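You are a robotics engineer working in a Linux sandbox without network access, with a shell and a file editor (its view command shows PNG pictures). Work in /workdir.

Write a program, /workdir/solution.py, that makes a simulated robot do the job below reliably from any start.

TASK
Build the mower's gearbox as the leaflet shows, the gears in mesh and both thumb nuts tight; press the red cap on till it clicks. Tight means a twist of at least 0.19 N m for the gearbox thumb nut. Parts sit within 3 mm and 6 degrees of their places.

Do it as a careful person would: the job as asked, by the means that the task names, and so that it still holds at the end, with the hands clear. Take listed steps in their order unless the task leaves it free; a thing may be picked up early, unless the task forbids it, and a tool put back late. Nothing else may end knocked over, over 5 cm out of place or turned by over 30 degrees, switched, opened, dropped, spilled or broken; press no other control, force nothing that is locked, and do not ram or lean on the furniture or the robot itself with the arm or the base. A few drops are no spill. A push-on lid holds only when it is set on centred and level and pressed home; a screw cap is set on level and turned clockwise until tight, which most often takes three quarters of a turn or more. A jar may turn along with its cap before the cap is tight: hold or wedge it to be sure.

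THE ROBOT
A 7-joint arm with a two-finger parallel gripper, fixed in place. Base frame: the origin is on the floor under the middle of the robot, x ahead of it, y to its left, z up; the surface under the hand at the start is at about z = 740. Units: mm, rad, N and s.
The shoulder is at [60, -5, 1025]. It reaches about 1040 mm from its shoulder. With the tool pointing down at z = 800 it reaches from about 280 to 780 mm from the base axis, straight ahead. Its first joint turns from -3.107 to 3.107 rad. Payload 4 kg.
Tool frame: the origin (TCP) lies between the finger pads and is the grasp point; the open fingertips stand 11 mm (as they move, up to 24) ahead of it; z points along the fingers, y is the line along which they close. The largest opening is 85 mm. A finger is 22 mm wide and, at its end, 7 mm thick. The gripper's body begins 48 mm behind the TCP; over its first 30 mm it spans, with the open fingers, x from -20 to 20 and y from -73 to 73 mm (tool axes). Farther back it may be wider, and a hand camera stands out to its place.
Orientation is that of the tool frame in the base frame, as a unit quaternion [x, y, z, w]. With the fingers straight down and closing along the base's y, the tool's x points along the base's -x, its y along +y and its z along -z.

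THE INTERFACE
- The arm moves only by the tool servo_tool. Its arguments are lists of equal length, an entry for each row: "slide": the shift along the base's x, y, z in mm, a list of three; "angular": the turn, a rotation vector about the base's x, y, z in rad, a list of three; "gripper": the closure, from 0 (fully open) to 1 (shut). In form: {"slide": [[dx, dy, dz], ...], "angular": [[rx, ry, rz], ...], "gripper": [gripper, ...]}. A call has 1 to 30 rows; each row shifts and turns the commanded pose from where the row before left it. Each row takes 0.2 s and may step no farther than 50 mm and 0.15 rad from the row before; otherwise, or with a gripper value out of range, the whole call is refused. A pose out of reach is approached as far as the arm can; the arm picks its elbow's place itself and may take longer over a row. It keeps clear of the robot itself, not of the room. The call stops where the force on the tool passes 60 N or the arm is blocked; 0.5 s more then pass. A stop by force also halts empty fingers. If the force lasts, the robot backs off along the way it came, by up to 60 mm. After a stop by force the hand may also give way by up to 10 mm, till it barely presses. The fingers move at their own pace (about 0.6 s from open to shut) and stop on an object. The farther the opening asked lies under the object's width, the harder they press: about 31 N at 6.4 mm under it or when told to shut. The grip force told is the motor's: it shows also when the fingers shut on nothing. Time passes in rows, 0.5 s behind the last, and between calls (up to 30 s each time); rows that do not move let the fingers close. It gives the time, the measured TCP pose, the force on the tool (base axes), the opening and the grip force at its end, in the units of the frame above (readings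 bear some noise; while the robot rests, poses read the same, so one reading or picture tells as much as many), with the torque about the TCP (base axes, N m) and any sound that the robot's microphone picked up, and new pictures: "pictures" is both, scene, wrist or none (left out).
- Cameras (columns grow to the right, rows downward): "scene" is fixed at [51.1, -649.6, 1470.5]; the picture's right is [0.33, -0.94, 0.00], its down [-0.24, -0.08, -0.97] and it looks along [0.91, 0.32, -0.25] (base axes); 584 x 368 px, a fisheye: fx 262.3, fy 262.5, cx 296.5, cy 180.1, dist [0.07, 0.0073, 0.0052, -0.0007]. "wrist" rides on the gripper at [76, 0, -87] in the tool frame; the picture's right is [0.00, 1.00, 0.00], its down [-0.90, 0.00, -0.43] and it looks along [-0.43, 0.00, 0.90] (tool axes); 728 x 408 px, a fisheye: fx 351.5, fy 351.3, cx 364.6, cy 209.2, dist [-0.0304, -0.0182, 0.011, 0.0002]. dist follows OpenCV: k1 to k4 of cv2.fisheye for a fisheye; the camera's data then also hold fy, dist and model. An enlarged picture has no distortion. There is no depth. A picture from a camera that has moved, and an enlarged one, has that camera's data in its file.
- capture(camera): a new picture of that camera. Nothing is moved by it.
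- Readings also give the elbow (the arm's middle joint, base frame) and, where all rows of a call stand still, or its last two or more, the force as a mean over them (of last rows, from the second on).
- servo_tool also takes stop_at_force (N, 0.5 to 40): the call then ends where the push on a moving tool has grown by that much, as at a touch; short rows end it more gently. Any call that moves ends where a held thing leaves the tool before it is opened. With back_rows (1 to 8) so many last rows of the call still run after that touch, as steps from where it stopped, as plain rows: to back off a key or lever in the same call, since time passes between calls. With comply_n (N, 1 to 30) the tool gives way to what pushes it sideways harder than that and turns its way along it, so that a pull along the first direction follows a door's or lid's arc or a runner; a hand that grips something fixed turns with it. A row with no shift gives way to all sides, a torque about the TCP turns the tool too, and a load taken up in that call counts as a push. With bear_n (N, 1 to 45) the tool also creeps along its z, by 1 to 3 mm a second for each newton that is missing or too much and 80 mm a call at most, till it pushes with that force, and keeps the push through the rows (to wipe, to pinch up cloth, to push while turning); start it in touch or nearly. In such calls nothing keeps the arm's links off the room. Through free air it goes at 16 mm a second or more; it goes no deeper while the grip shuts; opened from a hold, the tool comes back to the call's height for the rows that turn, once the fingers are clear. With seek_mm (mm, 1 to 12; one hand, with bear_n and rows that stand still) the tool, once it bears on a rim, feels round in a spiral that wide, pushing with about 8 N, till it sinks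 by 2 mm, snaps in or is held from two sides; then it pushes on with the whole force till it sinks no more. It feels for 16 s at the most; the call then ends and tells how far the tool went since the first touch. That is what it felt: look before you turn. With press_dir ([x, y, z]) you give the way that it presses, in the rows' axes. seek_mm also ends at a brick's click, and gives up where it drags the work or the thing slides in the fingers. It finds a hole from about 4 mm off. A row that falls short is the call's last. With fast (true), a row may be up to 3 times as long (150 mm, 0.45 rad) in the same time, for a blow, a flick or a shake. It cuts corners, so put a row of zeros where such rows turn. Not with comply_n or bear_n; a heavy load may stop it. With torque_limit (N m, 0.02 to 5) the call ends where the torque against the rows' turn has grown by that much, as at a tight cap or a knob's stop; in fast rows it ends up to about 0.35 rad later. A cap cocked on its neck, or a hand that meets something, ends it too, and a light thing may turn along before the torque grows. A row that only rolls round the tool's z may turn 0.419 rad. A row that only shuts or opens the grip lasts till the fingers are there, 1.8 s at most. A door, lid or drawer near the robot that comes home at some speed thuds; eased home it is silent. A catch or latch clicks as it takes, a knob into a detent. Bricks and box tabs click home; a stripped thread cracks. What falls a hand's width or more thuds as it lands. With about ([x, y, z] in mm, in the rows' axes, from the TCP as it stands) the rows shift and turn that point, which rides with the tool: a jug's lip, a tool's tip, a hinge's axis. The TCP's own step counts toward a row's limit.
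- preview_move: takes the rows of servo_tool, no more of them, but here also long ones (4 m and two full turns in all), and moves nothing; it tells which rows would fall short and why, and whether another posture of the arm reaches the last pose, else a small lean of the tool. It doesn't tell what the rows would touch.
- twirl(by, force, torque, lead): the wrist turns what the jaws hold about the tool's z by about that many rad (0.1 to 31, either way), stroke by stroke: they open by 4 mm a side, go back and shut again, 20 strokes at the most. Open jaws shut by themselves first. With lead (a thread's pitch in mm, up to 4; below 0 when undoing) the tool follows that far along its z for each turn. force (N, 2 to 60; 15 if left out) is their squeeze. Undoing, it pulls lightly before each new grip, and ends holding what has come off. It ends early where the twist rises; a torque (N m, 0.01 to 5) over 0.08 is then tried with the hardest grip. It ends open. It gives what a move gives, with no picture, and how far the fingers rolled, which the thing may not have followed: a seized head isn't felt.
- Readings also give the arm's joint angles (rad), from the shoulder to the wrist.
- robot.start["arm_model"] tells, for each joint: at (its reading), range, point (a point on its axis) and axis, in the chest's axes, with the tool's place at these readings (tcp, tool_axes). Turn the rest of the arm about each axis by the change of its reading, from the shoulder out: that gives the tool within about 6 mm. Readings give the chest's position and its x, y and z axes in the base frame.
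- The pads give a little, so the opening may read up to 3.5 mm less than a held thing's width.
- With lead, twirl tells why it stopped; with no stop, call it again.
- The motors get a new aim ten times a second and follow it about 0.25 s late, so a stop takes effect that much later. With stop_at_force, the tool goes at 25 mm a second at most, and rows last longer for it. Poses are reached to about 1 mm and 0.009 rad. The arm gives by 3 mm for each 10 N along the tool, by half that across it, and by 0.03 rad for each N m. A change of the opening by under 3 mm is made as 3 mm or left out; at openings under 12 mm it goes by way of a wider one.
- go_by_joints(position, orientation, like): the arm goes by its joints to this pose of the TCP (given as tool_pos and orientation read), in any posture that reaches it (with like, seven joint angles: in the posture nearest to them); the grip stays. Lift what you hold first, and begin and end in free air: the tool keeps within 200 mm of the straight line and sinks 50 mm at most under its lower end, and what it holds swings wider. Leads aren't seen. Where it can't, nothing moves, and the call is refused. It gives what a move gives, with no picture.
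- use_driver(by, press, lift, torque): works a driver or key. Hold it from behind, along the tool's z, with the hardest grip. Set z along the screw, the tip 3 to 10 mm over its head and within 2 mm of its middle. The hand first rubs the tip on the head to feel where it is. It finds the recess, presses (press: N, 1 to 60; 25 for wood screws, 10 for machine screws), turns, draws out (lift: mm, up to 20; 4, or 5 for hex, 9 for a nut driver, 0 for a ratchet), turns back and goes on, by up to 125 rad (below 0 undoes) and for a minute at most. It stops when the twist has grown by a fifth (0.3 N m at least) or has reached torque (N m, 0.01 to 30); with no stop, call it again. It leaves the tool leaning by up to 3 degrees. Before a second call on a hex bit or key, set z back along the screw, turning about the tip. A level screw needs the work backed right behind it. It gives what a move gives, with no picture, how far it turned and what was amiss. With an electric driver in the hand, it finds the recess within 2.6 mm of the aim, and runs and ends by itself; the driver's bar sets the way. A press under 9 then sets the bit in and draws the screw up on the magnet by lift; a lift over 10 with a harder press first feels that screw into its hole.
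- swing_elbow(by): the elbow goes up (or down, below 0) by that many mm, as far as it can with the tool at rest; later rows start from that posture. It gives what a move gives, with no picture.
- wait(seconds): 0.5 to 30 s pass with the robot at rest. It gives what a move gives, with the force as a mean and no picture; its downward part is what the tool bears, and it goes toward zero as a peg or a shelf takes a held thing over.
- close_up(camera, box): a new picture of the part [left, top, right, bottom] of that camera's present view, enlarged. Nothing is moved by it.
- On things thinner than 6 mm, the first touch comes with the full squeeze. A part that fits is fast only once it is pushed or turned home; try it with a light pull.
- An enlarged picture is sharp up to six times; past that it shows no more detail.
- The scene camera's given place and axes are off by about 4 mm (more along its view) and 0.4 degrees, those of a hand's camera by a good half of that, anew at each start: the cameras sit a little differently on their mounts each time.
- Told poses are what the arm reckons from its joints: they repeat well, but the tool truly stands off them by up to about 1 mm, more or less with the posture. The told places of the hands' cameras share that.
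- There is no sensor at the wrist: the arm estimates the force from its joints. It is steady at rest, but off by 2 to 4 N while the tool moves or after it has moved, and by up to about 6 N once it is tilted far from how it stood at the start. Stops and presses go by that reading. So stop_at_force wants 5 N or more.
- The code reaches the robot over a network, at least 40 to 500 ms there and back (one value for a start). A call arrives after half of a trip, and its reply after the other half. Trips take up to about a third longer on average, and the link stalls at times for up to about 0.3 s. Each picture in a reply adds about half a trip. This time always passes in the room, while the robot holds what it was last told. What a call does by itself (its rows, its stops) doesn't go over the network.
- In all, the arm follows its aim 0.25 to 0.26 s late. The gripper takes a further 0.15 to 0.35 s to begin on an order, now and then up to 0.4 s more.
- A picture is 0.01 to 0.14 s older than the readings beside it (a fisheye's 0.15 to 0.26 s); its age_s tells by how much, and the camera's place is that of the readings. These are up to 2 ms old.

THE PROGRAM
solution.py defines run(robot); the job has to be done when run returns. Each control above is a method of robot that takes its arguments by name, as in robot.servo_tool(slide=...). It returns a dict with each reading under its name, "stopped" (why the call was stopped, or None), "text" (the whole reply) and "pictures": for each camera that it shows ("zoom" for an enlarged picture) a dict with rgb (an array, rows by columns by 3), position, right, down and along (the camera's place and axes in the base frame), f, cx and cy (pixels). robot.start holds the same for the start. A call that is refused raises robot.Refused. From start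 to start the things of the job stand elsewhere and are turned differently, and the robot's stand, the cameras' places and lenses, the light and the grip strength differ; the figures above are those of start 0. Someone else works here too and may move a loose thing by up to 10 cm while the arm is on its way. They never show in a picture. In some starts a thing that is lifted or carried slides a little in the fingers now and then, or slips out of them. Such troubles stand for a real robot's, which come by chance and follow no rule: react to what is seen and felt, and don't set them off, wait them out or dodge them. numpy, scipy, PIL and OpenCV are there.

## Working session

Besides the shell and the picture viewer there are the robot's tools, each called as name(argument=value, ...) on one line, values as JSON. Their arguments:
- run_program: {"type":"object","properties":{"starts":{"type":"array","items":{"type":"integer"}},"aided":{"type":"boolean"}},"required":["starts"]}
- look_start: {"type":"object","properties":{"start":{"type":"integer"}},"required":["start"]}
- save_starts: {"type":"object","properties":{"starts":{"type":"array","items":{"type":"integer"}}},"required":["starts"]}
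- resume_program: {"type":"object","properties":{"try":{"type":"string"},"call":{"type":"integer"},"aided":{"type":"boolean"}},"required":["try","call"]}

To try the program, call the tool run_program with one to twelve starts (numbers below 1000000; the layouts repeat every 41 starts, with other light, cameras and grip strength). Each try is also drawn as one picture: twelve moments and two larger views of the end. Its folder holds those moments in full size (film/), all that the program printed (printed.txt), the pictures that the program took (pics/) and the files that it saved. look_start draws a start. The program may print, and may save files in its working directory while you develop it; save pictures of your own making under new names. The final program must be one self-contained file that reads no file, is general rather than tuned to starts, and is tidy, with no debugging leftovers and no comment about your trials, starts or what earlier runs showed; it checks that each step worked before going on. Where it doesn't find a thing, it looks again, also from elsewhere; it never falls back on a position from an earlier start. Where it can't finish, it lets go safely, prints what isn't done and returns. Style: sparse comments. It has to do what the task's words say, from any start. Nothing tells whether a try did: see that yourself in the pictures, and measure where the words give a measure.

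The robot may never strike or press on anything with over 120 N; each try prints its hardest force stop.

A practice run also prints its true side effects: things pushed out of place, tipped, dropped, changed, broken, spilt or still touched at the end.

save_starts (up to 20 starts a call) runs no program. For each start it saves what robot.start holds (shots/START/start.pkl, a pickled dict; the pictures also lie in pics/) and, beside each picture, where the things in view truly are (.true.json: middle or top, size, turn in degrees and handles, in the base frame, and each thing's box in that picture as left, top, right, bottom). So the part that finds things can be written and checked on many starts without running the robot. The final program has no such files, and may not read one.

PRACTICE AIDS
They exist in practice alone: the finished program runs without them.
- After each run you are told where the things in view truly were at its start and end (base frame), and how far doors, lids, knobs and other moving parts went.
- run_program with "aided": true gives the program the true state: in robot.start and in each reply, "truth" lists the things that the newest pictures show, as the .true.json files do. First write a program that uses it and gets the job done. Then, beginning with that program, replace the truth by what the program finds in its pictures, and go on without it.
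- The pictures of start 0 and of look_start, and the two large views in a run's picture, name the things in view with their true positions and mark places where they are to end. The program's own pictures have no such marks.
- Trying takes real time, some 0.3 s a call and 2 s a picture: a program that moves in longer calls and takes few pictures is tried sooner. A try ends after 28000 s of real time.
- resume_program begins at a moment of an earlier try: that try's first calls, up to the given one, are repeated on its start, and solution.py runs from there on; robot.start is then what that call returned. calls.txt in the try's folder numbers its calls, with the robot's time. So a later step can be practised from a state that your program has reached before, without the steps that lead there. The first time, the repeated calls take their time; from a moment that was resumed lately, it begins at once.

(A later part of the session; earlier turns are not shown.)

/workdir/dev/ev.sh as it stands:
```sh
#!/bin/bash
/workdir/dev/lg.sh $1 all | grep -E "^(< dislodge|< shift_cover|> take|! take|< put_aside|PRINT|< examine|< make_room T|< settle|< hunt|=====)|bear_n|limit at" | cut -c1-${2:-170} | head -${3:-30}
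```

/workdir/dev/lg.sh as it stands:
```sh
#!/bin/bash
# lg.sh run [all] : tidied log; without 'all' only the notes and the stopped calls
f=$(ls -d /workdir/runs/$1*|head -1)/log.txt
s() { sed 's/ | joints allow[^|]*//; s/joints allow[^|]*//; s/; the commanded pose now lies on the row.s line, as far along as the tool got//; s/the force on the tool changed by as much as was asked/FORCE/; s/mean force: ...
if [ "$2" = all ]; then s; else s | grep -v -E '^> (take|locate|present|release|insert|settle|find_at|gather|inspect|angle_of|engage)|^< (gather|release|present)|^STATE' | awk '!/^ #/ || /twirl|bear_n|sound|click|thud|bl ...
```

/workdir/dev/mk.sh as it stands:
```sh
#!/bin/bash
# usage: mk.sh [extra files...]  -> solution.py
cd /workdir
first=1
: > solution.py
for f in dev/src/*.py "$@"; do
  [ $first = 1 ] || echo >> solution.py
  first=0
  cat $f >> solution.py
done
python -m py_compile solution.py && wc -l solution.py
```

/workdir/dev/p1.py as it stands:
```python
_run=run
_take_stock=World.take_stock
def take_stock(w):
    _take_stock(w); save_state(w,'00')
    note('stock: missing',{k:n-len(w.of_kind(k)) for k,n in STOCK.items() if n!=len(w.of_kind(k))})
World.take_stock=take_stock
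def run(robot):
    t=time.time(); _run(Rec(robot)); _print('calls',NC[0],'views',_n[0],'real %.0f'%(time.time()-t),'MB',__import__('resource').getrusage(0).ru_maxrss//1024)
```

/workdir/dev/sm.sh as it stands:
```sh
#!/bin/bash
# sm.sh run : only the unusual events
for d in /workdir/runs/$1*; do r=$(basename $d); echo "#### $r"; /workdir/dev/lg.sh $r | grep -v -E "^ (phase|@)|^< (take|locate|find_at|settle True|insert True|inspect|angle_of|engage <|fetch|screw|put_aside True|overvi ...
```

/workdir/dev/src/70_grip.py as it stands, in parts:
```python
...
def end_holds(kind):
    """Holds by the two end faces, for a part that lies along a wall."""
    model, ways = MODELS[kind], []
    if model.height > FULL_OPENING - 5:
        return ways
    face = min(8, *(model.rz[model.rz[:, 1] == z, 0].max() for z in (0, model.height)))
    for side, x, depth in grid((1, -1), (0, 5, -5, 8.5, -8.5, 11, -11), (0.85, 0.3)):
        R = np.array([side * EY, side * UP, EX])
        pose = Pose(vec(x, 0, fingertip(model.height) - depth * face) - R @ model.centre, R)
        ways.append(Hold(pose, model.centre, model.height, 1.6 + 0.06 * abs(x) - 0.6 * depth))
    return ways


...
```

resume_program(try="022_start7", call=428, aided=true)

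```text
start 7: the program ran to its end; ended at 1546 s after 289 calls; force stops 0; side effects: none; picture: runs/029_start7/film.png
truly, at the start (base frame, mm): bronze bushing middle [579.0, 591.0, 751.0], turned -38.0 degrees; plain shaft middle [691.0, 99.0, 788.0], turned -43.0 degrees; dowel pin middle [652.0, -41.0, 754.0], turned -11.0 degrees; bronze bushing middle [250.0, 397.0, 751.0], turned -140.0 degrees; dowel pin middle [312.0, 117.0, 754.0], turned -147.0 degrees; short spacer middle [340.0, 483.0, 744.0], turned 99.0 degrees; double gear middle [148.0, 592.0, 752.0], turned -148.0 degrees; long spacer middle [37.0, 404.0, 751.0], turned -69.0 degrees; long spacer middle [542.0, 471.0, 751.0], turned 143.0 degrees; double gear middle [103.0, 451.0, 752.0], turned -45.0 degrees; short spacer middle [176.0, 344.0, 744.0], turned 95.0 degrees; input shaft middle [663.0, 197.0, 802.0], turned -177.0 degrees; output shaft middle [643.0, 333.0, 780.0], turned -57.0 degrees; bronze gear middle [551.0, -12.0, 749.0], turned -168.0 degrees; gearbox cover middle [363.0, 211.0, 752.0], turned -41.0 degrees; belt pulley middle [810.0, 140.0, 749.0], turned -42.0 degrees
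truly, at the end (base frame, mm): bronze bushing middle [580.0, 227.0, 767.0], turned -42.0 degrees; plain shaft middle [691.0, 99.0, 788.0], turned -43.0 degrees; bronze bushing middle [452.0, 354.0, 767.0], turned 136.0 degrees; plain shaft middle [722.0, 69.0, 788.0], turned -43.0 degrees; dowel pin middle [634.0, 259.0, 829.0], turned -34.0 degrees; short spacer middle [340.0, 483.0, 744.0], turned 99.0 degrees; double gear middle [148.0, 592.0, 752.0], turned -148.0 degrees; long spacer middle [37.0, 404.0, 751.0], turned -69.0 degrees; long spacer middle [542.0, 471.0, 751.0], turned 143.0 degrees; double gear middle [103.0, 451.0, 752.0], turned -45.0 degrees; short spacer middle [176.0, 344.0, 744.0], turned 95.0 degrees; input shaft middle [663.0, 197.0, 802.0], turned -177.0 degrees; output shaft middle [643.0, 333.0, 780.0], turned -57.0 degrees; bronze gear middle [551.0, -12.0, 749.0], turned -168.0 degrees; gearbox cover middle [313.0, 191.0, 752.0], turned -41.0 degrees; belt pulley middle [810.0, 140.0, 749.0], turned -42.0 degrees
Trouble: the dowel pin slipped out of the fingers.
Trouble: the fingers did not close on the dowel pin as they should.
Trouble: the fingers did not close on the dowel pin as they should.
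```

```bash
cd /workdir && dev/ev.sh 029 200 60; ls runs/029_start7 | head -5; grep -c . runs/029_start7/log.txt
```

```text
===== 3 dowel pin t 975.4
< examine None <dowel pin [127.5 -82.2 743.9] tilt 90 trust 0.56> true [127.7 -82.4 744. ] tilt 90 z [739.0, 749.0] yaw -84 14s
< put_aside False <dowel pin [127.6 -82.3 743.9] tilt 90 trust 0.55> true [127.7 -82.4 744. ] tilt 90 z [739.0, 749.0] yaw -84 4s
> take <cover [ 38.4 -163.7 752. ] tilt 0 trust 0.74> <plan 0.70 lean 5 x 0 holdcost 0.31 open 28>
< shift_cover True 17s
> take <dowel pin [127.7 -82.4 743.8] tilt 90 trust 0.67> <plan 2.47 lean 0 x -11 holdcost 1.75 open 44>
PRINT Trouble: the dowel pin slipped out of the fingers.
< examine None <dowel pin [140.2 -81.6 744.3] tilt 90 trust 0.63> true [139.7 -81.7 744. ] tilt 90 z [739.0, 750.0] yaw -83 11s
> take <dowel pin [140.4 -81.8 744.2] tilt 90 trust 0.68> <plan 2.58 lean 0 x -11 holdcost 1.75 open 33>
! take Lost('the fingers did not close on the dowel pin as they should')
PRINT Trouble: the fingers did not close on the dowel pin as they should.
< examine None <dowel pin [132.7 -61.5 752.5] tilt 76 trust 0.22> true [ 82.5 -131.9 744. ] tilt 90 z [738.0, 750.0] yaw 96 12s
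< examine None <thumb nut [-242.7 29.3 751.6] tilt 80 trust 0.63> no truth 10s
< examine None <thumb nut [-169.9 -66.2 751.4] tilt 79 trust 0.67> no truth 8s
< hunt [] 0s
< hunt [] 0s
< examine None <dowel pin [ 82.9 -131.5 743.8] tilt 90 trust 0.55> true [ 82.5 -131.9 744. ] tilt 90 z [738.0, 750.0] yaw 96 9s
> take <dowel pin [ 82.8 -131.6 743.8] tilt 90 trust 0.49> <plan 2.41 lean 0 x -11 holdcost 1.75 open 44>
! take Lost('the fingers did not close on the dowel pin as they should')
PRINT Trouble: the fingers did not close on the dowel pin as they should.
< examine None <dowel pin [ 81.6 -133.3 743.3] tilt 90 trust 0.50> true [ 81.8 -135.4 744. ] tilt 90 z [738.0, 749.0] yaw 101 9s
> take <dowel pin [ 81.5 -132.8 743.3] tilt 90 trust 0.53> <plan 3.34 lean 0 x -8 holdcost 1.60 open 44>
< put_aside True <dowel pin [ 220. -140. 744.] tilt 90 trust 0.53> true [ 218.9 -142.5 775. ] tilt 90 z [769.0, 781.0] yaw 73 16s
< examine None <dowel pin [ 219.4 -143. 743.4] tilt 90 trust 0.62> true [ 219.6 -143.2 744. ] tilt 90 z [738.0, 749.0] yaw 74 8s
> take <dowel pin [ 219.3 -143.3 743.5] tilt 90 trust 0.57> <plan 0.90 lean 90 x 0 holdcost 0.54 open 24>
< put_aside True <dowel pin [ 460. -200. 744.] tilt 90 trust 0.57> true [ 460.8 -199. 774. ] tilt 90 z [769.0, 780.0] yaw 198 22s
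< examine None <dowel pin [ 460.4 -199.4 744. ] tilt 90 trust 0.62> true [ 460.8 -200.4 744. ] tilt 90 z [739.0, 749.0] yaw 198 9s
> take <dowel pin [ 460.8 -199.7 744. ] tilt 90 trust 0.69> <plan 3.41 lean 28 x -9 holdcost 1.43 open 24>
 #712 t1538 8 rows [0. 0. 0.] [0. 0. 0.] g1.00 {'bear_n': 8, 'press_dir': [0, 0, -1], 'seek_mm': 3} -> [194.4 36.9 852.1] F [2.3, 1.5, -0.7] w 8.1 43.9 | the tool went since the first touch: [-1.6, -1
< settle True 1s
calls.txt
film
film.png
log.txt
pics
448
```

```bash
cd /workdir && dev/lg.sh 029 all | grep -n -E "take|w [0-9.]+ [0-9.]+" | grep -A12 "take <dowel" | grep -E "take|g1.00|g0\.[0-9]+ -> .* w [0-9.]+ [1-9]" | cut -c1-190 | head -40
```

```text
74:> take <dowel pin [127.7 -82.4 743.8] tilt 90 trust 0.67> <plan 2.47 lean 0 x -11 holdcost 1.75 open 44>
90: #482 t1080 3 rows [0. 0. 0.] [0. 0. 0.] g1.00 -> [129.9 -92.8 765.4] F [0.7, 1.3, 0.3] w 27.9 43.8 
91: #483 t1082 5 rows [ 0. 0. 25.] [0. 0. 0.] g1.00 -> [130. -92.4 790.7] F [0.3, 1.1, -1.4] w 27.9 44.1 
92:< take None <dowel pin [127.5 -82. 744.4] tilt 90 trust 0.67> true [127.7 -82.4 744. ] tilt 90 z [739.0, 749.0] yaw -84 8s
133:> take <dowel pin [140.4 -81.8 744.2] tilt 90 trust 0.68> <plan 2.58 lean 0 x -11 holdcost 1.75 open 33>
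148: #521 t1162 3 rows [0. 0. 0.] [0. 0. 0.] g1.00 -> [136.3 -93.8 766.1] F [1.2, 1.0, -1.1] w 0.0 31.5 
150:! take Lost('the fingers did not close on the dowel pin as they should')
252:> take <dowel pin [ 82.8 -131.6 743.8] tilt 90 trust 0.49> <plan 2.41 lean 0 x -11 holdcost 1.75 open 44>
265: #607 t1335 3 rows [0. 0. 0.] [0. 0. 0.] g1.00 -> [ 81. -118. 765.4] F [1.3, 1.0, -0.7] w 0.0 35.1 
267:! take Lost('the fingers did not close on the dowel pin as they should')
290:> take <dowel pin [ 81.5 -132.8 743.3] tilt 90 trust 0.53> <plan 3.34 lean 0 x -8 holdcost 1.60 open 44>
304: #629 t1374 3 rows [0. 0. 0.] [0. 0. 0.] g1.00 -> [ 79.8 -124.2 764.3] F [1.2, 1.5, -0.9] w 27.9 43.9 
305: #630 t1376 5 rows [ 0. 0. 25.] [0. 0. 0.] g1.00 -> [ 80.1 -123.8 790. ] F [0.3, 1.2, -0.6] w 27.9 43.7 
306:< take None <dowel pin [ 81.4 -132. 743.2] tilt 91 trust 0.53> true [ 81.8 -135.4 744. ] tilt 90 z [738.0, 749.0] yaw 101 7s
337:> take <dowel pin [ 219.3 -143.3 743.5] tilt 90 trust 0.57> <plan 0.90 lean 90 x 0 holdcost 0.54 open 24>
351: #659 t1430 3 rows [0. 0. 0.] [0. 0. 0.] g1.00 -> [ 226.8 -145. 766.8] F [1.9, 0.2, -1.0] w 7.5 43.1 
352: #660 t1431 5 rows [ 0. -0. 25.] [0. 0. 0.] g1.00 -> [ 226.7 -145.4 791.8] F [0.3, 0.7, -1.5] w 7.5 43.5 
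353:< take None <dowel pin [ 218.9 -142.9 743.9] tilt 90 trust 0.57> true [ 219.6 -143.2 744. ] tilt 90 z [738.0, 749.0] yaw 74 8s
388:> take <dowel pin [ 460.8 -199.7 744. ] tilt 90 trust 0.69> <plan 3.41 lean 28 x -9 holdcost 1.43 open 24>
402: #694 t1500 3 rows [0. 0. 0.] [0. 0. 0.] g1.00 -> [ 468.3 -222.4 762.3] F [1.5, 1.0, -1.6] w 8.1 43.6 
403: #695 t1502 5 rows [ 0. 0. 25.] [0. 0. 0.] g1.00 -> [ 468.5 -222.4 786.9] F [1.3, 1.2, -1.3] w 8.1 43.6 
404:< take None <dowel pin [ 460.7 -199.8 744.2] tilt 89 trust 0.69> true [ 460.8 -200.4 744. ] tilt 90 z [739.0, 749.0] yaw 198 8s
```

View /workdir/runs/029_start7/film.png

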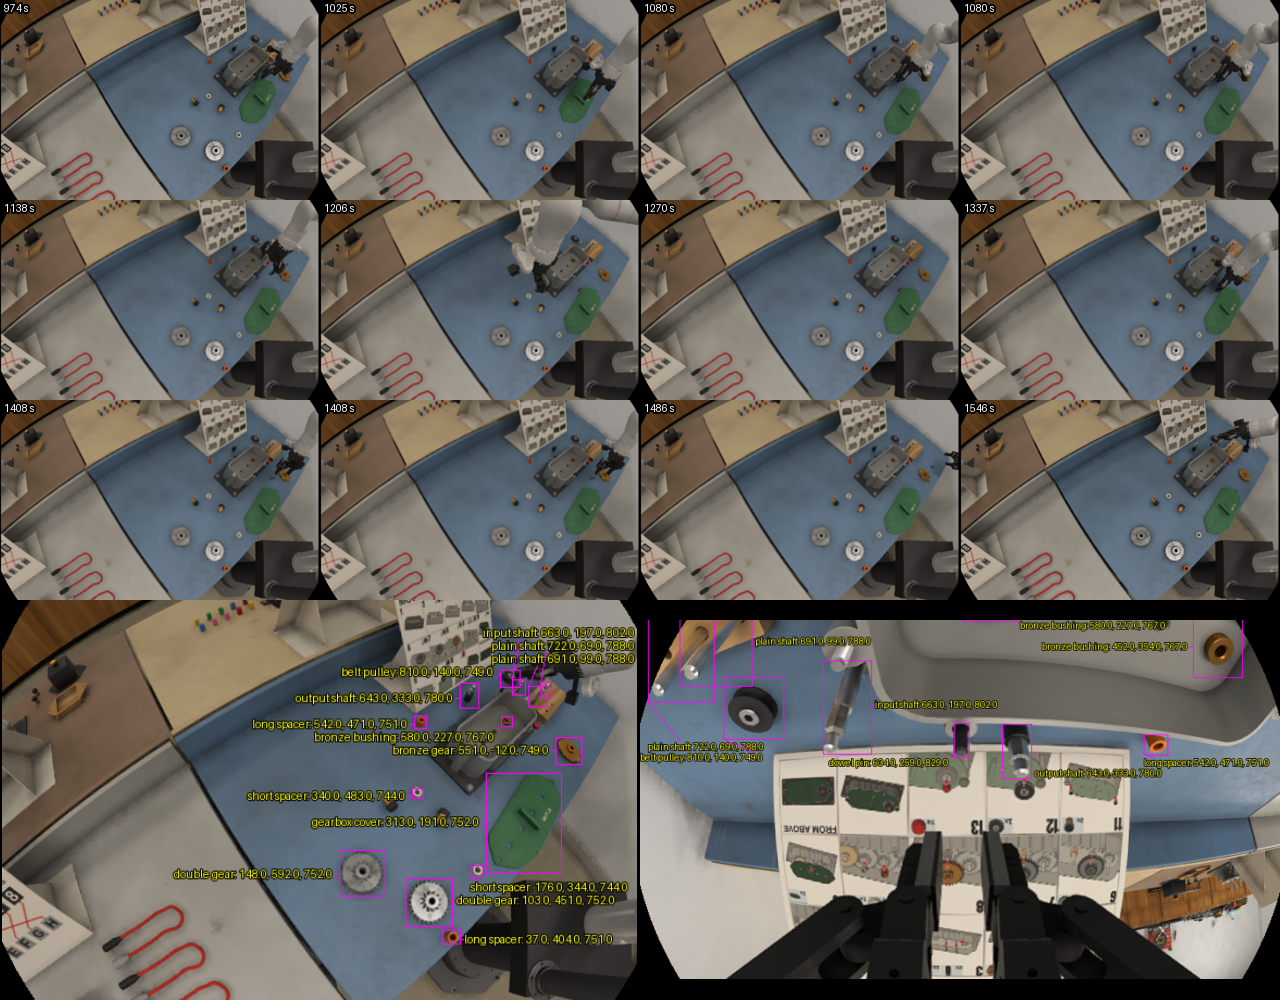

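```bash
cd /workdir && sed -i 's/(0, 5, -5, 8.5, -8.5, 11, -11), (0.85, 0.3)/(0, 5, -5, 8.5, -8.5, 9.5, -9.5), (0.85, 0.3)/' dev/src/70_grip.py && grep -n "9.5, -9.5" dev/src/70_grip.py && dev/mk.sh dev/devlib.py dev/p1.py
```

```text
53:    for side, x, depth in grid((1, -1), (0, 5, -5, 8.5, -8.5, 9.5, -9.5), (0.85, 0.3)):
2455 solution.py
```

run_program(starts=[9,13,15,16,17,18], aided=true)

```text
start 9: the program ran to its end; ended at 1727 s after 750 calls; force stops 0; side effects: none; picture: runs/030_start9/film.png
truly, at the start (base frame, mm): bronze bushing middle [177.0, 654.0, 751.0], turned 134.0 degrees; plain shaft middle [685.0, 127.0, 788.0], turned -48.0 degrees; dowel pin middle [423.0, 12.0, 754.0], turned 19.0 degrees; bronze bushing middle [37.0, 425.0, 751.0], turned 21.0 degrees; plain shaft middle [714.0, 95.0, 788.0], turned -48.0 degrees; short spacer middle [256.0, 482.0, 744.0], turned 176.0 degrees; double gear middle [174.0, 361.0, 752.0], turned -55.0 degrees; long spacer middle [535.0, 424.0, 751.0], turned 66.0 degrees; long spacer middle [511.0, 475.0, 751.0], turned -22.0 degrees; double gear middle [76.0, 503.0, 752.0], turned -48.0 degrees; short spacer middle [340.0, 432.0, 744.0], turned -153.0 degrees; input shaft middle [666.0, -134.0, 794.0], turned 110.0 degrees; output shaft middle [885.0, 140.0, 780.0], turned -19.0 degrees; bronze gear middle [529.0, -3.0, 749.0], turned 42.0 degrees; gearbox cover middle [393.0, 193.0, 752.0], turned -42.0 degrees; belt pulley middle [700.0, 245.0, 749.0], turned -134.0 degrees
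truly, at the end (base frame, mm): plain shaft middle [460.0, 347.0, 794.0], turned -94.0 degrees; plain shaft middle [502.0, 304.0, 794.0], turned -90.0 degrees; dowel pin middle [598.0, 294.0, 829.0], turned 74.0 degrees; output shaft middle [545.0, 262.0, 796.0], turned -75.0 degrees; gearbox cover middle [488.0, 319.0, 838.0], turned -45.0 degrees; belt pulley middle [417.0, 389.0, 845.0], turned -173.0 degrees; gearbox thumb nut middle [384.0, 422.0, 847.0], turned 112.0 degrees; gearbox thumb nut middle [592.0, 214.0, 847.0], turned -68.0 degrees; red shaft cap middle [417.0, 389.0, 862.0], turned 161.0 degrees
Trouble: the pulley slipped out of the fingers.
The gearbox is built.
calls 750 views 151 real 1317 MB 281

start 13: the program ran to its end; ended at 2034 s after 821 calls; force stops 0; side effects: none; picture: runs/030_start13/film.png
truly, at the start (base frame, mm): bronze bushing middle [316.0, 493.0, 751.0], turned -123.0 degrees; plain shaft middle [518.0, -17.0, 788.0], turned -77.0 degrees; dowel pin middle [424.0, 42.0, 754.0], turned 68.0 degrees; bronze bushing middle [416.0, 452.0, 751.0], turned 52.0 degrees; plain shaft middle [527.0, -59.0, 788.0], turned -77.0 degrees; short spacer middle [663.0, 423.0, 744.0], turned 158.0 degrees; double gear middle [617.0, 635.0, 752.0], turned -5.0 degrees; long spacer middle [627.0, 359.0, 751.0], turned -58.0 degrees; long spacer middle [720.0, 529.0, 751.0], turned -9.0 degrees; double gear middle [336.0, 614.0, 752.0], turned -156.0 degrees; short spacer middle [587.0, 544.0, 744.0], turned 158.0 degrees; input shaft middle [399.0, -193.0, 794.0], turned 20.0 degrees; output shaft middle [651.0, -77.0, 780.0], turned 79.0 degrees; bronze gear middle [325.0, -39.0, 749.0], turned 34.0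 degrees; gearbox cover middle [335.0, 240.0, 752.0], turned -110.0 degrees; belt pulley middle [764.0, -166.0, 749.0], turned 87.0 degrees
truly, at the end (base frame, mm): plain shaft middle [520.0, 220.0, 794.0], turned 147.0 degrees; plain shaft middle [520.0, 160.0, 794.0], turned -167.0 degrees; dowel pin middle [581.0, 85.0, 829.0], turned -29.0 degrees; output shaft middle [520.0, 100.0, 796.0], turned 4.0 degrees; gearbox cover middle [520.0, 180.0, 838.0], turned -90.0 degrees; belt pulley middle [520.0, 280.0, 845.0], turned -9.0 degrees; gearbox thumb nut middle [520.0, 327.0, 847.0], turned -131.0 degrees; gearbox thumb nut middle [520.0, 33.0, 847.0], turned -109.0 degrees; red shaft cap middle [520.0, 279.0, 862.0], turned -69.0 degrees
Trouble: the pulley is no longer where it was.
The gearbox is built.
calls 821 views 157 real 1527 MB 322

start 15: the program ran to its end; ended at 1892 s after 796 calls; force stops 0; side effects: none; picture: runs/030_start15/film.png
truly, at the start (base frame, mm): bronze bushing middle [673.0, -317.0, 751.0], turned 42.0 degrees; plain shaft middle [125.0, -576.0, 788.0], turned -116.0 degrees; bronze bushing middle [468.0, -479.0, 751.0], turned 43.0 degrees; plain shaft middle [106.0, -614.0, 788.0], turned -116.0 degrees; short spacer middle [407.0, -165.0, 744.0], turned 160.0 degrees; double gear middle [593.0, -93.0, 752.0], turned 53.0 degrees; long spacer middle [464.0, -298.0, 751.0], turned 143.0 degrees; long spacer middle [528.0, -303.0, 751.0], turned -136.0 degrees; double gear middle [449.0, -1.0, 752.0], turned 13.0 degrees; short spacer middle [425.0, -463.0, 744.0], turned -142.0 degrees; input shaft middle [199.0, -694.0, 794.0], turned 39.0 degrees; output shaft middle [404.0, -538.0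, 780.0], turned -63.0 degrees; bronze gear middle [-22.0, -496.0, 749.0], turned -145.0 degrees; gearbox cover middle [202.0, -313.0, 752.0], turned -137.0 degrees; belt pulley middle [295.0, -784.0, 749.0], turned -14.0 degrees; gearbox thumb nut middle [539.0, -360.0, 752.0], turned -125.0 degrees
truly, at the end (base frame, mm): plain shaft middle [347.0, -389.0, 794.0], turned 97.0 degrees; dowel pin middle [294.0, -527.0, 829.0], turned -62.0 degrees; plain shaft middle [304.0, -431.0, 794.0], turned 109.0 degrees; output shaft middle [261.0, -474.0, 796.0], turned -179.0 degrees; gearbox cover middle [318.0, -417.0, 838.0], turned -135.0 degrees; belt pulley middle [389.0, -347.0, 845.0], turned -81.0 degrees; gearbox thumb nut middle [422.0, -313.0, 847.0], turned 17.0 degrees; gearbox thumb nut middle [214.0, -521.0, 847.0], turned 27.0 degrees; red shaft cap middle [389.0, -347.0, 862.0], turned 43.0 degrees; gearbox leaflet middle [538.0, -612.0, 873.0], turned -139.0 degrees
Trouble: the double gear is no longer where it was.
The gearbox is built.
calls 796 views 150 real 1354 MB 291

start 16: the program ran to its end; ended at 1858 s after 710 calls; force stops 0; side effects: none; picture: runs/030_start16/film.png
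truly, at the start (base frame, mm): bronze bushing middle [691.0, 285.0, 751.0], turned -138.0 degrees; plain shaft middle [492.0, -305.0, 788.0], turned -90.0 degrees; dowel pin middle [282.0, -547.0, 754.0], turned -19.0 degrees; bronze bushing middle [551.0, 122.0, 751.0], turned -157.0 degrees; plain shaft middle [492.0, -348.0, 788.0], turned -90.0 degrees; dowel pin middle [500.0, -540.0, 754.0], turned 97.0 degrees; double gear middle [516.0, 317.0, 752.0], turned 169.0 degrees; long spacer middle [487.0, 236.0, 751.0], turned 103.0 degrees; long spacer middle [616.0, 198.0, 751.0], turned -140.0 degrees; double gear middle [343.0, 365.0, 752.0], turned -151.0 degrees; short spacer middle [664.0, 198.0, 744.0], turned -177.0 degrees; input shaft middle [379.0, -476.0, 794.0], turned 131.0 degrees; output shaft middle [360.0, -411.0, 780.0], turned -105.0 degrees; bronze gear middle [594.0, -422.0, 749.0], turned 57.0 degrees; gearbox cover middle [351.0, -41.0, 752.0], turned -96.0 degrees; belt pulley middle [623.0, -59.0, 749.0], turned 14.0 degrees
truly, at the end (base frame, mm): plain shaft middle [520.0, -30.0, 794.0], turned 135.0 degrees; dowel pin middle [581.0, -165.0, 829.0], turned -109.0 degrees; plain shaft middle [520.0, -90.0, 794.0], turned 177.0 degrees; output shaft middle [520.0, -150.0, 796.0], turned 135.0 degrees; gearbox cover middle [520.0, -70.0, 838.0], turned -90.0 degrees; belt pulley middle [520.0, 30.0, 845.0], turned -82.0 degrees; gearbox thumb nut middle [520.0, -217.0, 847.0], turned 71.0 degrees; gearbox thumb nut middle [520.0, 77.0, 847.0], turned 60.0 degrees; red shaft cap middle [520.0, 30.0, 862.0], turned 21.0 degrees; gearbox leaflet middle [769.0, -63.0, 873.0], turned -90.0 degrees
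The gearbox is built.
calls 710 views 137 real 1364 MB 276

start 17: the program ran to its end; ended at 2111 s after 795 calls; force stops 0; side effects: none; picture: runs/030_start17/film.png
truly, at the start (base frame, mm): bronze bushing middle [118.0, 590.0, 751.0], turned 146.0 degrees; plain shaft middle [597.0, 228.0, 788.0], turned -43.0 degrees; bronze bushing middle [339.0, 515.0, 751.0], turned 129.0 degrees; plain shaft middle [628.0, 199.0, 788.0], turned -43.0 degrees; short spacer middle [156.0, 409.0, 744.0], turned 0.0 degrees; double gear middle [257.0, 607.0, 752.0], turned 152.0 degrees; long spacer middle [392.0, 557.0, 751.0], turned 97.0 degrees; long spacer middle [448.0, 716.0, 751.0], turned 180.0 degrees; double gear middle [121.0, 733.0, 752.0], turned 77.0 degrees; short spacer middle [481.0, 495.0, 744.0], turned -30.0 degrees; input shaft middle [588.0, -32.0, 794.0], turned 121.0 degrees; output shaft middle [595.0, 374.0, 780.0], turned 9.0 degrees; bronze gear middle [506.0, 32.0, 749.0], turned 67.0 degrees; gearbox cover middle [342.0, 260.0, 752.0], turned -46.0 degrees; belt pulley middle [720.0, 228.0, 749.0], turned 29.0 degrees; gearbox thumb nut middle [143.0, 351.0, 752.0], turned 77.0 degrees
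truly, at the end (base frame, mm): plain shaft middle [425.0, 382.0, 794.0], turned -88.0 degrees; dowel pin middle [563.0, 330.0, 829.0], turned 110.0 degrees; plain shaft middle [467.0, 339.0, 794.0], turned -87.0 degrees; output shaft middle [510.0, 297.0, 796.0], turned -36.0 degrees; gearbox cover middle [453.0, 354.0, 838.0], turned -45.0 degrees; belt pulley middle [382.0, 424.0, 845.0], turned 77.0 degrees; gearbox thumb nut middle [348.0, 458.0, 847.0], turned 118.0 degrees; gearbox thumb nut middle [556.0, 250.0, 847.0], turned 107.0 degrees; red shaft cap middle [382.0, 424.0, 862.0], turned 118.0 degrees
Trouble: the long spacer is no longer where it was.
Trouble: the thumb nut slipped out of the fingers.
The gearbox is built.
calls 795 views 160 real 1536 MB 359

start 18: the program ran to its end; ended at 1833 s after 809 calls; force stops 0; side effects: none; picture: runs/030_start18/film.png
truly, at the start (base frame, mm): bronze bushing middle [401.0, -255.0, 751.0], turned 100.0 degrees; plain shaft middle [137.0, -637.0, 788.0], turned -138.0 degrees; dowel pin middle [218.0, -700.0, 754.0], turned 64.0 degrees; bronze bushing middle [375.0, -520.0, 751.0], turned 66.0 degrees; plain shaft middle [105.0, -666.0, 788.0], turned -138.0 degrees; dowel pin middle [-149.0, -637.0, 754.0], turned -31.0 degrees; short spacer middle [313.0, -577.0, 744.0], turned 90.0 degrees; double gear middle [542.0, -160.0, 752.0], turned 139.0 degrees; long spacer middle [431.0, -437.0, 751.0], turned 133.0 degrees; long spacer middle [340.0, -133.0, 751.0], turned 4.0 degrees; double gear middle [422.0, -81.0, 752.0], turned -125.0 degrees; short spacer middle [396.0, -181.0, 744.0], turned 77.0 degrees; input shaft middle [206.0, -595.0, 802.0], turned 97.0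 degrees; output shaft middle [-40.0, -799.0, 780.0], turned 28.0 degrees; bronze gear middle [-16.0, -498.0, 749.0], turned 1.0 degrees; gearbox cover middle [176.0, -289.0, 752.0], turned -129.0 degrees
truly, at the end (base frame, mm): plain shaft middle [311.0, -424.0, 794.0], turned 87.0 degrees; plain shaft middle [269.0, -466.0, 794.0], turned 87.0 degrees; dowel pin middle [259.0, -563.0, 829.0], turned -167.0 degrees; output shaft middle [226.0, -509.0, 796.0], turned -17.0 degrees; gearbox cover middle [283.0, -453.0, 838.0], turned -135.0 degrees; belt pulley middle [353.0, -382.0, 845.0], turned -115.0 degrees; gearbox thumb nut middle [179.0, -556.0, 847.0], turned -156.0 degrees; gearbox thumb nut middle [387.0, -349.0, 847.0], turned 17.0 degrees; red shaft cap middle [353.0, -382.0, 862.0], turned 121.0 degrees; gearbox leaflet middle [498.0, -613.0, 873.0], turned -133.0 degrees
Trouble: the bronze gear is no longer where it was.
The gearbox is built.
calls 809 views 156 real 1367 MB 291
```

```bash
cd /workdir && dev/sm.sh 030 170 14
```

```text
#### 030_start13
===== 3 dowel pin t 345.5
< insert False 12s
===== 7 input shaft t 541.5
 sight [1. 0.2 2. ] [ 0. -2.4 0. ] score 0.46 <input shaft [ 0.4 -0. 884.3] tilt 2 trust 0.63> true [ 1.4 0.8 886. ] tilt 0 z [832.0, 941.0] yaw 20
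===== 18 pulley t 1858.9
PRINT Trouble: the pulley is no longer where it was.
#### 030_start15
===== 7 input shaft t 558.5
 sight [ 0.5 -0.4 2.1] [-0. -2. -0.] score 0.51 <input shaft [ 0.4 0.3 884. ] tilt 2 trust 0.54> true [ 0.8 0.3 887. ] tilt 0 z [833.0, 941.0] yaw 114
===== 11 double gear t 787.8
PRINT Trouble: the double gear is no longer where it was.
===== 19 red cap t 1828.0
 #788 t1876 8 rows [0. 0. 0.] [0. 0. 0.] g1.00 {'bear_n': 22, 'press_dir': [0, 0, -1]} -> [ 0.2 1.1 878. ] F [-3.5, 4.6, 20.3] w 19.6 29.2 
#### 030_start16
===== 16 thumb nut t 1086.6
 sight [-1.6 0.6 1.8] [0. 2.3 0. ] score 0.53 <thumb nut [-260.5 -19.5 783.8] tilt 2 trust 0.77> no truth
#### 030_start17
===== 9 long spacer t 681.6
PRINT Trouble: the long spacer is no longer where it was.
===== 10 double gear t 826.4
 sight [-1.4 0. 1.6] [-0. 0.3 -0. ] score 0.58 <double gear [ 58.3 0.7 859.4] tilt 0 trust 0.81> true [ 59.8 0.9 861. ] tilt 0 z [849.0, 874.0] yaw 150
===== 17 thumb nut t 1587.1
 sight [-1.7 0.1 1.9] [0. 2.3 0. ] score 0.62 <thumb nut [-340.5 -200.5 784. ] tilt 2 trust 0.70> true [-48.4 0. 847. ] tilt 0 z [831.0, 863.0] yaw 163
 #666 t1630 4 rows [ -0.3 -0.1 -19.5] [ 0. -2.2 -0.3] g1.00 {'stop_at_force': 8} -> [-330.5 -190.9 791.4] F [-0.6, 0.7, 0.1] w 0.0 19.8 | stopped in row 4: the held thing
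PRINT Trouble: the thumb nut slipped out of the fingers.
===== 19 red cap t 2047.4
 #787 t2093 8 rows [0. 0. 0.] [0. 0. 0.] g1.00 {'bear_n': 22, 'press_dir': [0, 0, -1]} -> [ -1.1 1.3 877.1] F [-3.9, -3.0, 22.3] w 20.1 24.0 
#### 030_start18
===== 3 dowel pin t 348.4
< insert False 14s
 #221 t409 8 rows [0. 0. 0.] [0. 0. 0.] g1.00 {'bear_n': 8, 'press_dir': [0, 0, -1], 'seek_mm': 3} -> [193.9 60.3 856.6] F [-0.1, -0.7, 0.7] w 8.0 39.8 | the tool went si
===== 12 bronze gear t 816.8
PRINT Trouble: the bronze gear is no longer where it was.
===== 19 red cap t 1732.2
 #801 t1818 8 rows [0. 0. 0.] [0. 0. 0.] g1.00 {'bear_n': 22, 'press_dir': [0, 0, -1]} -> [ -0.7 0.7 881.4] F [-1.3, 3.7, 21.5] w 19.6 40.1 
#### 030_start9
===== 7 input shaft t 493.4
 sight [-0.5 0.1 2.6] [ 0. -0.4 0. ] score 0.50 <input shaft [ -1.2 -0.1 882.9] tilt 0 trust 0.69> true [ 0.8 0.2 886. ] tilt 0 z [832.0, 940.0] yaw 110
===== 18 pulley t 1531.6
 #663 t1579 19 rows [-283.4 143.8 140. ] [ 0.1 0.5 -44.6] g1.00 -> [290.5 98.3 926.2] F [-1.1, 1.2, 0.4] w 0.0 0.0 | heard: thud | stopped in row 6: the held thing left t
PRINT Trouble: the pulley slipped out of the fingers.
< settle False 8s
```

```bash
cd /workdir && for d in runs/030*; do echo $d; grep -E "twirl|snap|click" $d/log.txt | sed 's/.*-> //; s/ T \[[^]]*\]//; s/F \[[^]]*\]//; s/joints allow[^|]*//' | cut -c1-200 | tail -9; done 2>/dev/null | head -34
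```

```text
runs/030_start13
[-46.5   0.4 879.5]  w 38.4 0.0 mean force: [0.19, -0.26, 1.45] | fingers rolled: 0.017 | strokes: 2 | stopped: the twist at the wrist rose to the torque asked for
[-46.7   0.7 881.8]  w 38.8 0.0 mean force: [-0.23, -0.93, 1.9] | fingers rolled: 0.017 | strokes: 2 | stopped: the twist at the wrist rose to the torque asked for
[-46.4   0.6 882. ]  w 38.8 0.0 mean force: [0.4, -1.3, 0.94] | fingers rolled: 0.0 | strokes: 2 | stopped: the twist at the wrist rose to the torque asked for
[246.6   0.4 881.8]  w 38.8 0.1 mean force: [-0.58, -0.28, 0.64] | fingers rolled: 12.008 | strokes: 6
[247.9   0.4 880.2]  w 38.8 0.1 mean force: [0.31, -1.17, 1.27] | fingers rolled: 12.008 | strokes: 5
[247.4   0.7 878.2]  w 38.8 0.1 mean force: [-0.57, -0.95, 0.69] | fingers rolled: 12.008 | strokes: 5
[247.3   0.4 877.3]  w 38.4 0.0 mean force: [-0.05, -1.36, 1.11] | fingers rolled: 2.077 | strokes: 4 | stopped: the twist at the wrist rose to the torque asked for
[247.5   0.6 877.6]  w 38.4 0.0 mean force: [-0.04, -1.94, 1.83] | fingers rolled: 0.017 | strokes: 2 | stopped: the twist at the wrist rose to the torque asked for
[ -0.2   0.2 877.5]  w 20.1 25.4 mean force: [-2.98, -2.79, 17.12] | | heard: snap
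runs/030_start15
[-46.1  -0.2 880. ]  w 38.4 0.1 mean force: [0.65, 0.4, -0.95] | fingers rolled: 12.008 | strokes: 5
[-45.3   0.2 879.9]  w 38.4 0.1 mean force: [0.11, 0.95, -0.15] | fingers rolled: 2.339 | strokes: 3 | stopped: the twist at the wrist rose to the torque asked for
[-44.9   0.1 879.7]  w 38.4 0.1 mean force: [0.44, 0.27, 0.6] | fingers rolled: 0.017 | strokes: 2 | stopped: the twist at the wrist rose to the torque asked for
[247.2  -0.4 881.8]  w 38.9 0.2 mean force: [0.13, 1.64, 0.54] | fingers rolled: 12.008 | strokes: 6
[246.9  -0.6 880.5]  w 38.9 0.1 mean force: [0.86, 0.81, -0.75] | fingers rolled: 12.008 | strokes: 5
[247.5   0.2 878.3]  w 38.9 0.0 mean force: [-0.12, 2.14, 0.09] | fingers rolled: 12.008 | strokes: 5
[247.4   0.3 878.2]  w 38.9 0.0 mean force: [-0.22, 0.92, -0.69] | fingers rolled: 1.99 | strokes: 3 | stopped: the twist at the wrist rose to the torque asked for
[248.    0.3 878.4]  w 38.4 0.1 mean force: [0.88, 0.52, 1.23] | fingers rolled: 0.297 | strokes: 2 | stopped: the twist at the wrist rose to the torque asked for
[ -0.4  -0.1 882.7]  w 19.6 28.6 | heard: snap | stopped in row 10: the force on the tool changed by as much as was asked; the commanded pose now lies on the row's line, as far along as the tool got
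runs/030_start16
[-46.5  -0.6 876.7]  w 38.4 0.1 mean force: [-0.52, 0.14, 0.62] | fingers rolled: 12.008 | strokes: 5
[-46.1  -0.1 876.2]  w 38.4 0.0 mean force: [-0.39, -0.79, 0.58] | fingers rolled: 1.641 | strokes: 3 | stopped: the twist at the wrist rose to the torque asked for
[-46.4  -0.3 876.4]  w 38.4 0.1 mean force: [0.68, 0.06, 0.17] | fingers rolled: 0.209 | strokes: 2 | stopped: the twist at the wrist rose to the torque asked for
[247.4   0.2 879.7]  w 38.4 0.0 mean force: [-1.73, -1.58, -0.5] | fingers rolled: 12.008 | strokes: 6
[247.3  -0.2 877.1]  w 38.4 0.0 mean force: [-1.01, -2.56, 0.39] | fingers rolled: 12.008 | strokes: 5
[247.3  -0.5 873.5]  w 38.4 0.0 mean force: [-0.08, -0.91, 1.28] | fingers rolled: 12.008 | strokes: 5
[247.4  -0.2 872. ]  w 38.4 0.0 mean force: [1.31, -0.82, 1.37] | fingers rolled: 1.99 | strokes: 4 | stopped: the twist at the wrist rose to the torque asked for
[247.2  -0.3 871.9]  w 38.0 0.1 mean force: [0.51, -1.6, 1.01] | fingers rolled: 3.002 | strokes: 5 | stopped: the twist at the wrist rose to the torque asked for
[ -0.1   0.4 881.5]  w 19.6 32.0 mean force: [-4.68, -1.69, 18.76] | | heard: snap
runs/030_start17
[-47.5  -1.3 878.7]  w 38.4 0.0 mean force: [0.14, 0.47, 1.04] | fingers rolled: 12.008 | strokes: 5
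[-47.6  -0.7 878.7]  w 38.8 0.0 mean force: [-0.49, 0.65, 0.65] | fingers rolled: 2.182 | strokes: 4 | stopped: the twist at the wrist rose to the torque asked for
[-47.5  -0.3 878.6]  w 38.8 0.0 mean force: [0.25, 0.71, 0.9] | fingers rolled: 0.908 | strokes: 2 | stopped: the twist at the wrist rose to the torque asked for
```

run_program(starts=[19,20,21,22,23,24], aided=true)

```text
start 19: the program ran to its end; ended at 2214 s after 907 calls; force stops 0; side effects: none; picture: runs/031_start19/film.png
truly, at the start (base frame, mm): bronze bushing middle [446.0, 243.0, 751.0], turned 115.0 degrees; plain shaft middle [610.0, -260.0, 788.0], turned -90.0 degrees; dowel pin middle [581.0, -211.0, 754.0], turned -91.0 degrees; bronze bushing middle [685.0, 57.0, 751.0], turned 59.0 degrees; plain shaft middle [610.0, -303.0, 788.0], turned -90.0 degrees; dowel pin middle [491.0, -62.0, 754.0], turned -73.0 degrees; short spacer middle [558.0, 376.0, 744.0], turned 20.0 degrees; double gear middle [666.0, 390.0, 752.0], turned -105.0 degrees; long spacer middle [641.0, 284.0, 751.0], turned 22.0 degrees; long spacer middle [332.0, 222.0, 751.0], turned 47.0 degrees; double gear middle [464.0, 378.0, 752.0], turned 61.0 degrees; short spacer middle [474.0, 191.0, 744.0], turned -39.0 degrees; input shaft middle [401.0, -357.0, 794.0], turned 168.0 degrees; output shaft middle [690.0, -178.0, 780.0], turned 179.0 degrees; bronze gear middle [376.0, -249.0, 749.0], turned 70.0 degrees; gearbox cover middle [394.0, -9.0, 752.0], turned -91.0 degrees
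truly, at the end (base frame, mm): plain shaft middle [570.0, 20.0, 794.0], turned 135.0 degrees; dowel pin middle [631.0, -115.0, 829.0], turned -91.0 degrees; plain shaft middle [570.0, -40.0, 794.0], turned -179.0 degrees; output shaft middle [570.0, -101.0, 796.0], turned 103.0 degrees; gearbox cover middle [570.0, -20.0, 838.0], turned -90.0 degrees; belt pulley middle [570.0, 80.0, 845.0], turned 138.0 degrees; gearbox thumb nut middle [570.0, -167.0, 847.0], turned 81.0 degrees; gearbox thumb nut middle [570.0, 127.0, 847.0], turned -121.0 degrees; red shaft cap middle [570.0, 80.0, 862.0], turned 7.0 degrees; gearbox leaflet middle [849.0, -48.0, 873.0], turned -93.0 degrees
Trouble: the bushing slipped out of the fingers.
Trouble: the thumb nut slipped out of the fingers.
Trouble: the thumb nut slipped out of the fingers.
The gearbox is built.
calls 907 views 177 real 1411 MB 319

start 20: the program ran to its end; ended at 1757 s after 727 calls; force stops 0; side effects: none; picture: runs/031_start20/film.png
truly, at the start (base frame, mm): bronze bushing middle [511.0, 203.0, 751.0], turned -68.0 degrees; plain shaft middle [492.0, -255.0, 788.0], turned -90.0 degrees; bronze bushing middle [426.0, 505.0, 751.0], turned -168.0 degrees; plain shaft middle [492.0, -298.0, 788.0], turned -90.0 degrees; short spacer middle [637.0, 152.0, 744.0], turned -177.0 degrees; double gear middle [575.0, 450.0, 752.0], turned -10.0 degrees; long spacer middle [578.0, 163.0, 751.0], turned -80.0 degrees; long spacer middle [427.0, 225.0, 751.0], turned -33.0 degrees; double gear middle [389.0, 351.0, 752.0], turned -78.0 degrees; short spacer middle [321.0, 207.0, 744.0], turned 103.0 degrees; input shaft middle [426.0, -489.0, 794.0], turned 95.0 degrees; output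 shaft middle [298.0, -240.0, 780.0], turned 34.0 degrees; bronze gear middle [331.0, -327.0, 749.0], turned -91.0 degrees; gearbox cover middle [368.0, -37.0, 752.0], turned -94.0 degrees; belt pulley middle [652.0, -437.0, 749.0], turned -41.0 degrees; gearbox thumb nut middle [622.0, 79.0, 752.0], turned -41.0 degrees
truly, at the end (base frame, mm): plain shaft middle [520.0, 20.0, 794.0], turned 135.0 degrees; plain shaft middle [520.0, -40.0, 794.0], turned 179.0 degrees; dowel pin middle [581.0, -115.0, 829.0], turned -16.0 degrees; output shaft middle [520.0, -101.0, 796.0], turned 80.0 degrees; gearbox cover middle [520.0, -21.0, 838.0], turned -90.0 degrees; belt pulley middle [520.0, 80.0, 845.0], turned -114.0 degrees; gearbox thumb nut middle [520.0, 127.0, 847.0], turned 49.0 degrees; gearbox thumb nut middle [520.0, -167.0, 847.0], turned 35.0 degrees; red shaft cap middle [520.0, 79.0, 862.0], turned 38.0 degrees
The gearbox is built.
calls 727 views 143 real 1269 MB 298

start 21: the program ran to its end; ended at 2512 s after 1105 calls; force stops 0; side effects: none; picture: runs/031_start21/film.png
truly, at the start (base frame, mm): bronze bushing middle [412.0, 644.0, 751.0], turned -40.0 degrees; plain shaft middle [642.0, 201.0, 788.0], turned -45.0 degrees; dowel pin middle [725.0, -28.0, 754.0], turned 163.0 degrees; bronze bushing middle [486.0, 517.0, 751.0], turned 108.0 degrees; plain shaft middle [673.0, 171.0, 788.0], turned -45.0 degrees; short spacer middle [347.0, 612.0, 744.0], turned 6.0 degrees; double gear middle [89.0, 699.0, 752.0], turned 88.0 degrees; long spacer middle [117.0, 556.0, 751.0], turned 100.0 degrees; long spacer middle [307.0, 424.0, 751.0], turned -50.0 degrees; double gear middle [230.0, 633.0, 752.0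], turned 43.0 degrees; short spacer middle [207.0, 409.0, 744.0], turned -20.0 degrees; input shaft middle [676.0, 410.0, 773.0], turned -30.0 degrees; output shaft middle [577.0, 243.0, 788.0], turned -166.0 degrees; bronze gear middle [579.0, 32.0, 749.0], turned -141.0 degrees; gearbox cover middle [392.0, 225.0, 752.0], turned -45.0 degrees; belt pulley middle [821.0, 295.0, 749.0], turned -156.0 degrees
truly, at the end (base frame, mm): plain shaft middle [460.0, 418.0, 794.0], turned -89.0 degrees; dowel pin middle [598.0, 365.0, 829.0], turned 118.0 degrees; plain shaft middle [502.0, 375.0, 794.0], turned -89.0 degrees; output shaft middle [545.0, 333.0, 796.0], turned -90.0 degrees; gearbox cover middle [488.0, 389.0, 838.0], turned -45.0 degrees; belt pulley middle [417.0, 460.0, 845.0], turned -149.0 degrees; gearbox thumb nut middle [592.0, 285.0, 847.0], turned -161.0 degrees; gearbox thumb nut middle [384.0, 493.0, 847.0], turned -74.0 degrees; red shaft cap middle [418.0, 460.0, 862.0], turned 50.0 degrees; gearbox leaflet middle [670.0, 569.0, 873.0], turned -44.0 degrees
Trouble: the input shaft slipped out of the fingers.
Trouble: the thumb nut slipped out of the fingers.
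Trouble: the pulley slipped out of the fingers.
The gearbox is built.
calls 1105 views 214 real 1605 MB 455

start 22: the program ran to its end; ended at 4618 s after 1664 calls; force stops 0; side effects: none; picture: runs/031_start22/film.png
truly, at the start (base frame, mm): bronze bushing middle [321.0, 507.0, 751.0], turned -10.0 degrees; plain shaft middle [575.0, 120.0, 788.0], turned -34.0 degrees; dowel pin middle [412.0, 306.0, 762.0], turned 106.0 degrees; bronze bushing middle [120.0, 633.0, 751.0], turned 18.0 degrees; plain shaft middle [610.0, 95.0, 788.0], turned -34.0 degrees; dowel pin middle [772.0, 74.0, 754.0], turned -124.0 degrees; short spacer middle [219.0, 425.0, 744.0], turned -67.0 degrees; double gear middle [158.0, 535.0, 752.0], turned -32.0 degrees; long spacer middle [431.0, 670.0, 751.0], turned 105.0 degrees; long spacer middle [32.0, 510.0, 751.0], turned -36.0 degrees; double gear middle [76.0, 442.0, 752.0], turned -38.0 degrees; short spacer middle [350.0, 627.0, 744.0], turned 169.0 degrees; input shaft middle [610.0, -108.0, 794.0], turned -39.0 degrees; output shaft middle [739.0, 173.0, 780.0], turned -49.0 degrees; bronze gear middle [511.0, -3.0, 749.0], turned -132.0 degrees; gearbox cover middle [315.0, 225.0, 752.0], turned -58.0 degrees
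truly, at the end (base frame, mm): plain shaft middle [502.0, 304.0, 794.0], turned -79.0 degrees; dowel pin middle [598.0, 294.0, 829.0], turned 161.0 degrees; plain shaft middle [460.0, 347.0, 794.0], turned -79.0 degrees; output shaft middle [545.0, 262.0, 796.0], turned -108.0 degrees; gearbox cover middle [488.0, 318.0, 838.0], turned -45.0 degrees; belt pulley middle [418.0, 389.0, 845.0], turned 100.0 degrees; gearbox thumb nut middle [384.0, 422.0, 847.0], turned 104.0 degrees; gearbox thumb nut middle [592.0, 214.0, 847.0], turned -68.0 degrees; red shaft cap middle [418.0, 389.0, 862.0], turned -151.0 degrees; gearbox leaflet middle [631.0, 462.0, 873.0], turned -48.0 degrees
Trouble: there is no way to take the dowel pin.
Trouble: there is no way to take the dowel pin.
Trouble: there is no way to take the dowel pin.
Trouble: there is no way to take the dowel pin.
Trouble: there is no way to take the dowel pin.
The gearbox is built.
calls 1664 views 349 real 3130 MB 520

start 23: the program ran to its end; ended at 1984 s after 762 calls; force stops 0; side effects: none; picture: runs/031_start23/film.png
truly, at the start (base frame, mm): bronze bushing middle [675.0, -332.0, 751.0], turned 19.0 degrees; plain shaft middle [380.0, -457.0, 788.0], turned -135.0 degrees; dowel pin middle [228.0, -301.0, 754.0], turned 174.0 degrees; bronze bushing middle [705.0, -183.0, 751.0], turned -127.0 degrees; plain shaft middle [349.0, -488.0, 788.0], turned -135.0 degrees; dowel pin middle [369.0, -550.0, 754.0], turned 29.0 degrees; short spacer middle [897.0, -221.0, 744.0], turned -111.0 degrees; double gear middle [928.0, -99.0, 752.0], turned -72.0 degrees; long spacer middle [743.0, 90.0, 751.0], turned 100.0 degrees; long spacer middle [663.0, 35.0, 751.0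], turned -160.0 degrees; double gear middle [791.0, -2.0, 752.0], turned 65.0 degrees; short spacer middle [800.0, -139.0, 744.0], turned -126.0 degrees; input shaft middle [79.0, -466.0, 794.0], turned 42.0 degrees; output shaft middle [132.0, -375.0, 780.0], turned 93.0 degrees; bronze gear middle [260.0, -383.0, 749.0], turned -134.0 degrees; gearbox cover middle [435.0, -222.0, 752.0], turned -131.0 degrees
truly, at the end (base frame, mm): plain shaft middle [594.0, -283.0, 794.0], turned 90.0 degrees; dowel pin middle [542.0, -422.0, 829.0], turned 143.0 degrees; plain shaft middle [552.0, -326.0, 794.0], turned 90.0 degrees; output shaft middle [509.0, -368.0, 796.0], turned -28.0 degrees; gearbox cover middle [566.0, -311.0, 838.0], turned -135.0 degrees; belt pulley middle [636.0, -240.0, 845.0], turned -34.0 degrees; gearbox thumb nut middle [670.0, -207.0, 847.0], turned 120.0 degrees; gearbox thumb nut middle [462.0, -415.0, 847.0], turned -148.0 degrees; red shaft cap middle [636.0, -240.0, 862.0], turned -154.0 degrees; gearbox leaflet middle [751.0, -499.0, 873.0], turned -132.0 degrees
The gearbox is built.
calls 762 views 146 real 1309 MB 287

start 24: the program ran to its end; ended at 1661 s after 704 calls; force stops 0; side effects: none; picture: runs/031_start24/film.png
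truly, at the start (base frame, mm): bronze bushing middle [420.0, 303.0, 751.0], turned 139.0 degrees; plain shaft middle [413.0, -369.0, 788.0], turned -82.0 degrees; dowel pin middle [214.0, -501.0, 754.0], turned 158.0 degrees; bronze bushing middle [622.0, 45.0, 751.0], turned -2.0 degrees; plain shaft middle [419.0, -412.0, 788.0], turned -82.0 degrees; dowel pin middle [306.0, -525.0, 754.0], turned -80.0 degrees; short spacer middle [582.0, -112.0, 744.0], turned -121.0 degrees; double gear middle [598.0, 239.0, 752.0], turned 60.0 degrees; long spacer middle [558.0, -10.0, 751.0], turned -57.0 degrees; long spacer middle [303.0, 45.0, 751.0], turned -163.0 degrees; double gear middle [396.0, 168.0, 752.0], turned -22.0 degrees; short spacer middle [357.0, 280.0, 744.0], turned -130.0 degrees; input shaft middle [507.0, -486.0, 794.0], turned 85.0 degrees; output shaft middle [273.0, -488.0, 780.0], turned -48.0 degrees; bronze gear middle [256.0, -406.0, 749.0], turned -3.0 degrees; gearbox cover middle [300.0, -170.0, 752.0], turned -90.0 degrees
truly, at the end (base frame, mm): plain shaft middle [470.0, -130.0, 794.0], turned 145.0 degrees; dowel pin middle [531.0, -265.0, 829.0], turned 67.0 degrees; plain shaft middle [470.0, -190.0, 794.0], turned -171.0 degrees; output shaft middle [470.0, -250.0, 796.0], turned -122.0 degrees; gearbox cover middle [470.0, -171.0, 838.0], turned -90.0 degrees; belt pulley middle [470.0, -71.0, 845.0], turned 55.0 degrees; gearbox thumb nut middle [470.0, -23.0, 847.0], turned 60.0 degrees; gearbox thumb nut middle [470.0, -317.0, 847.0], turned -106.0 degrees; red shaft cap middle [470.0, -71.0, 862.0], turned -147.0 degrees
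The gearbox is built.
calls 704 views 139 real 1236 MB 285
```

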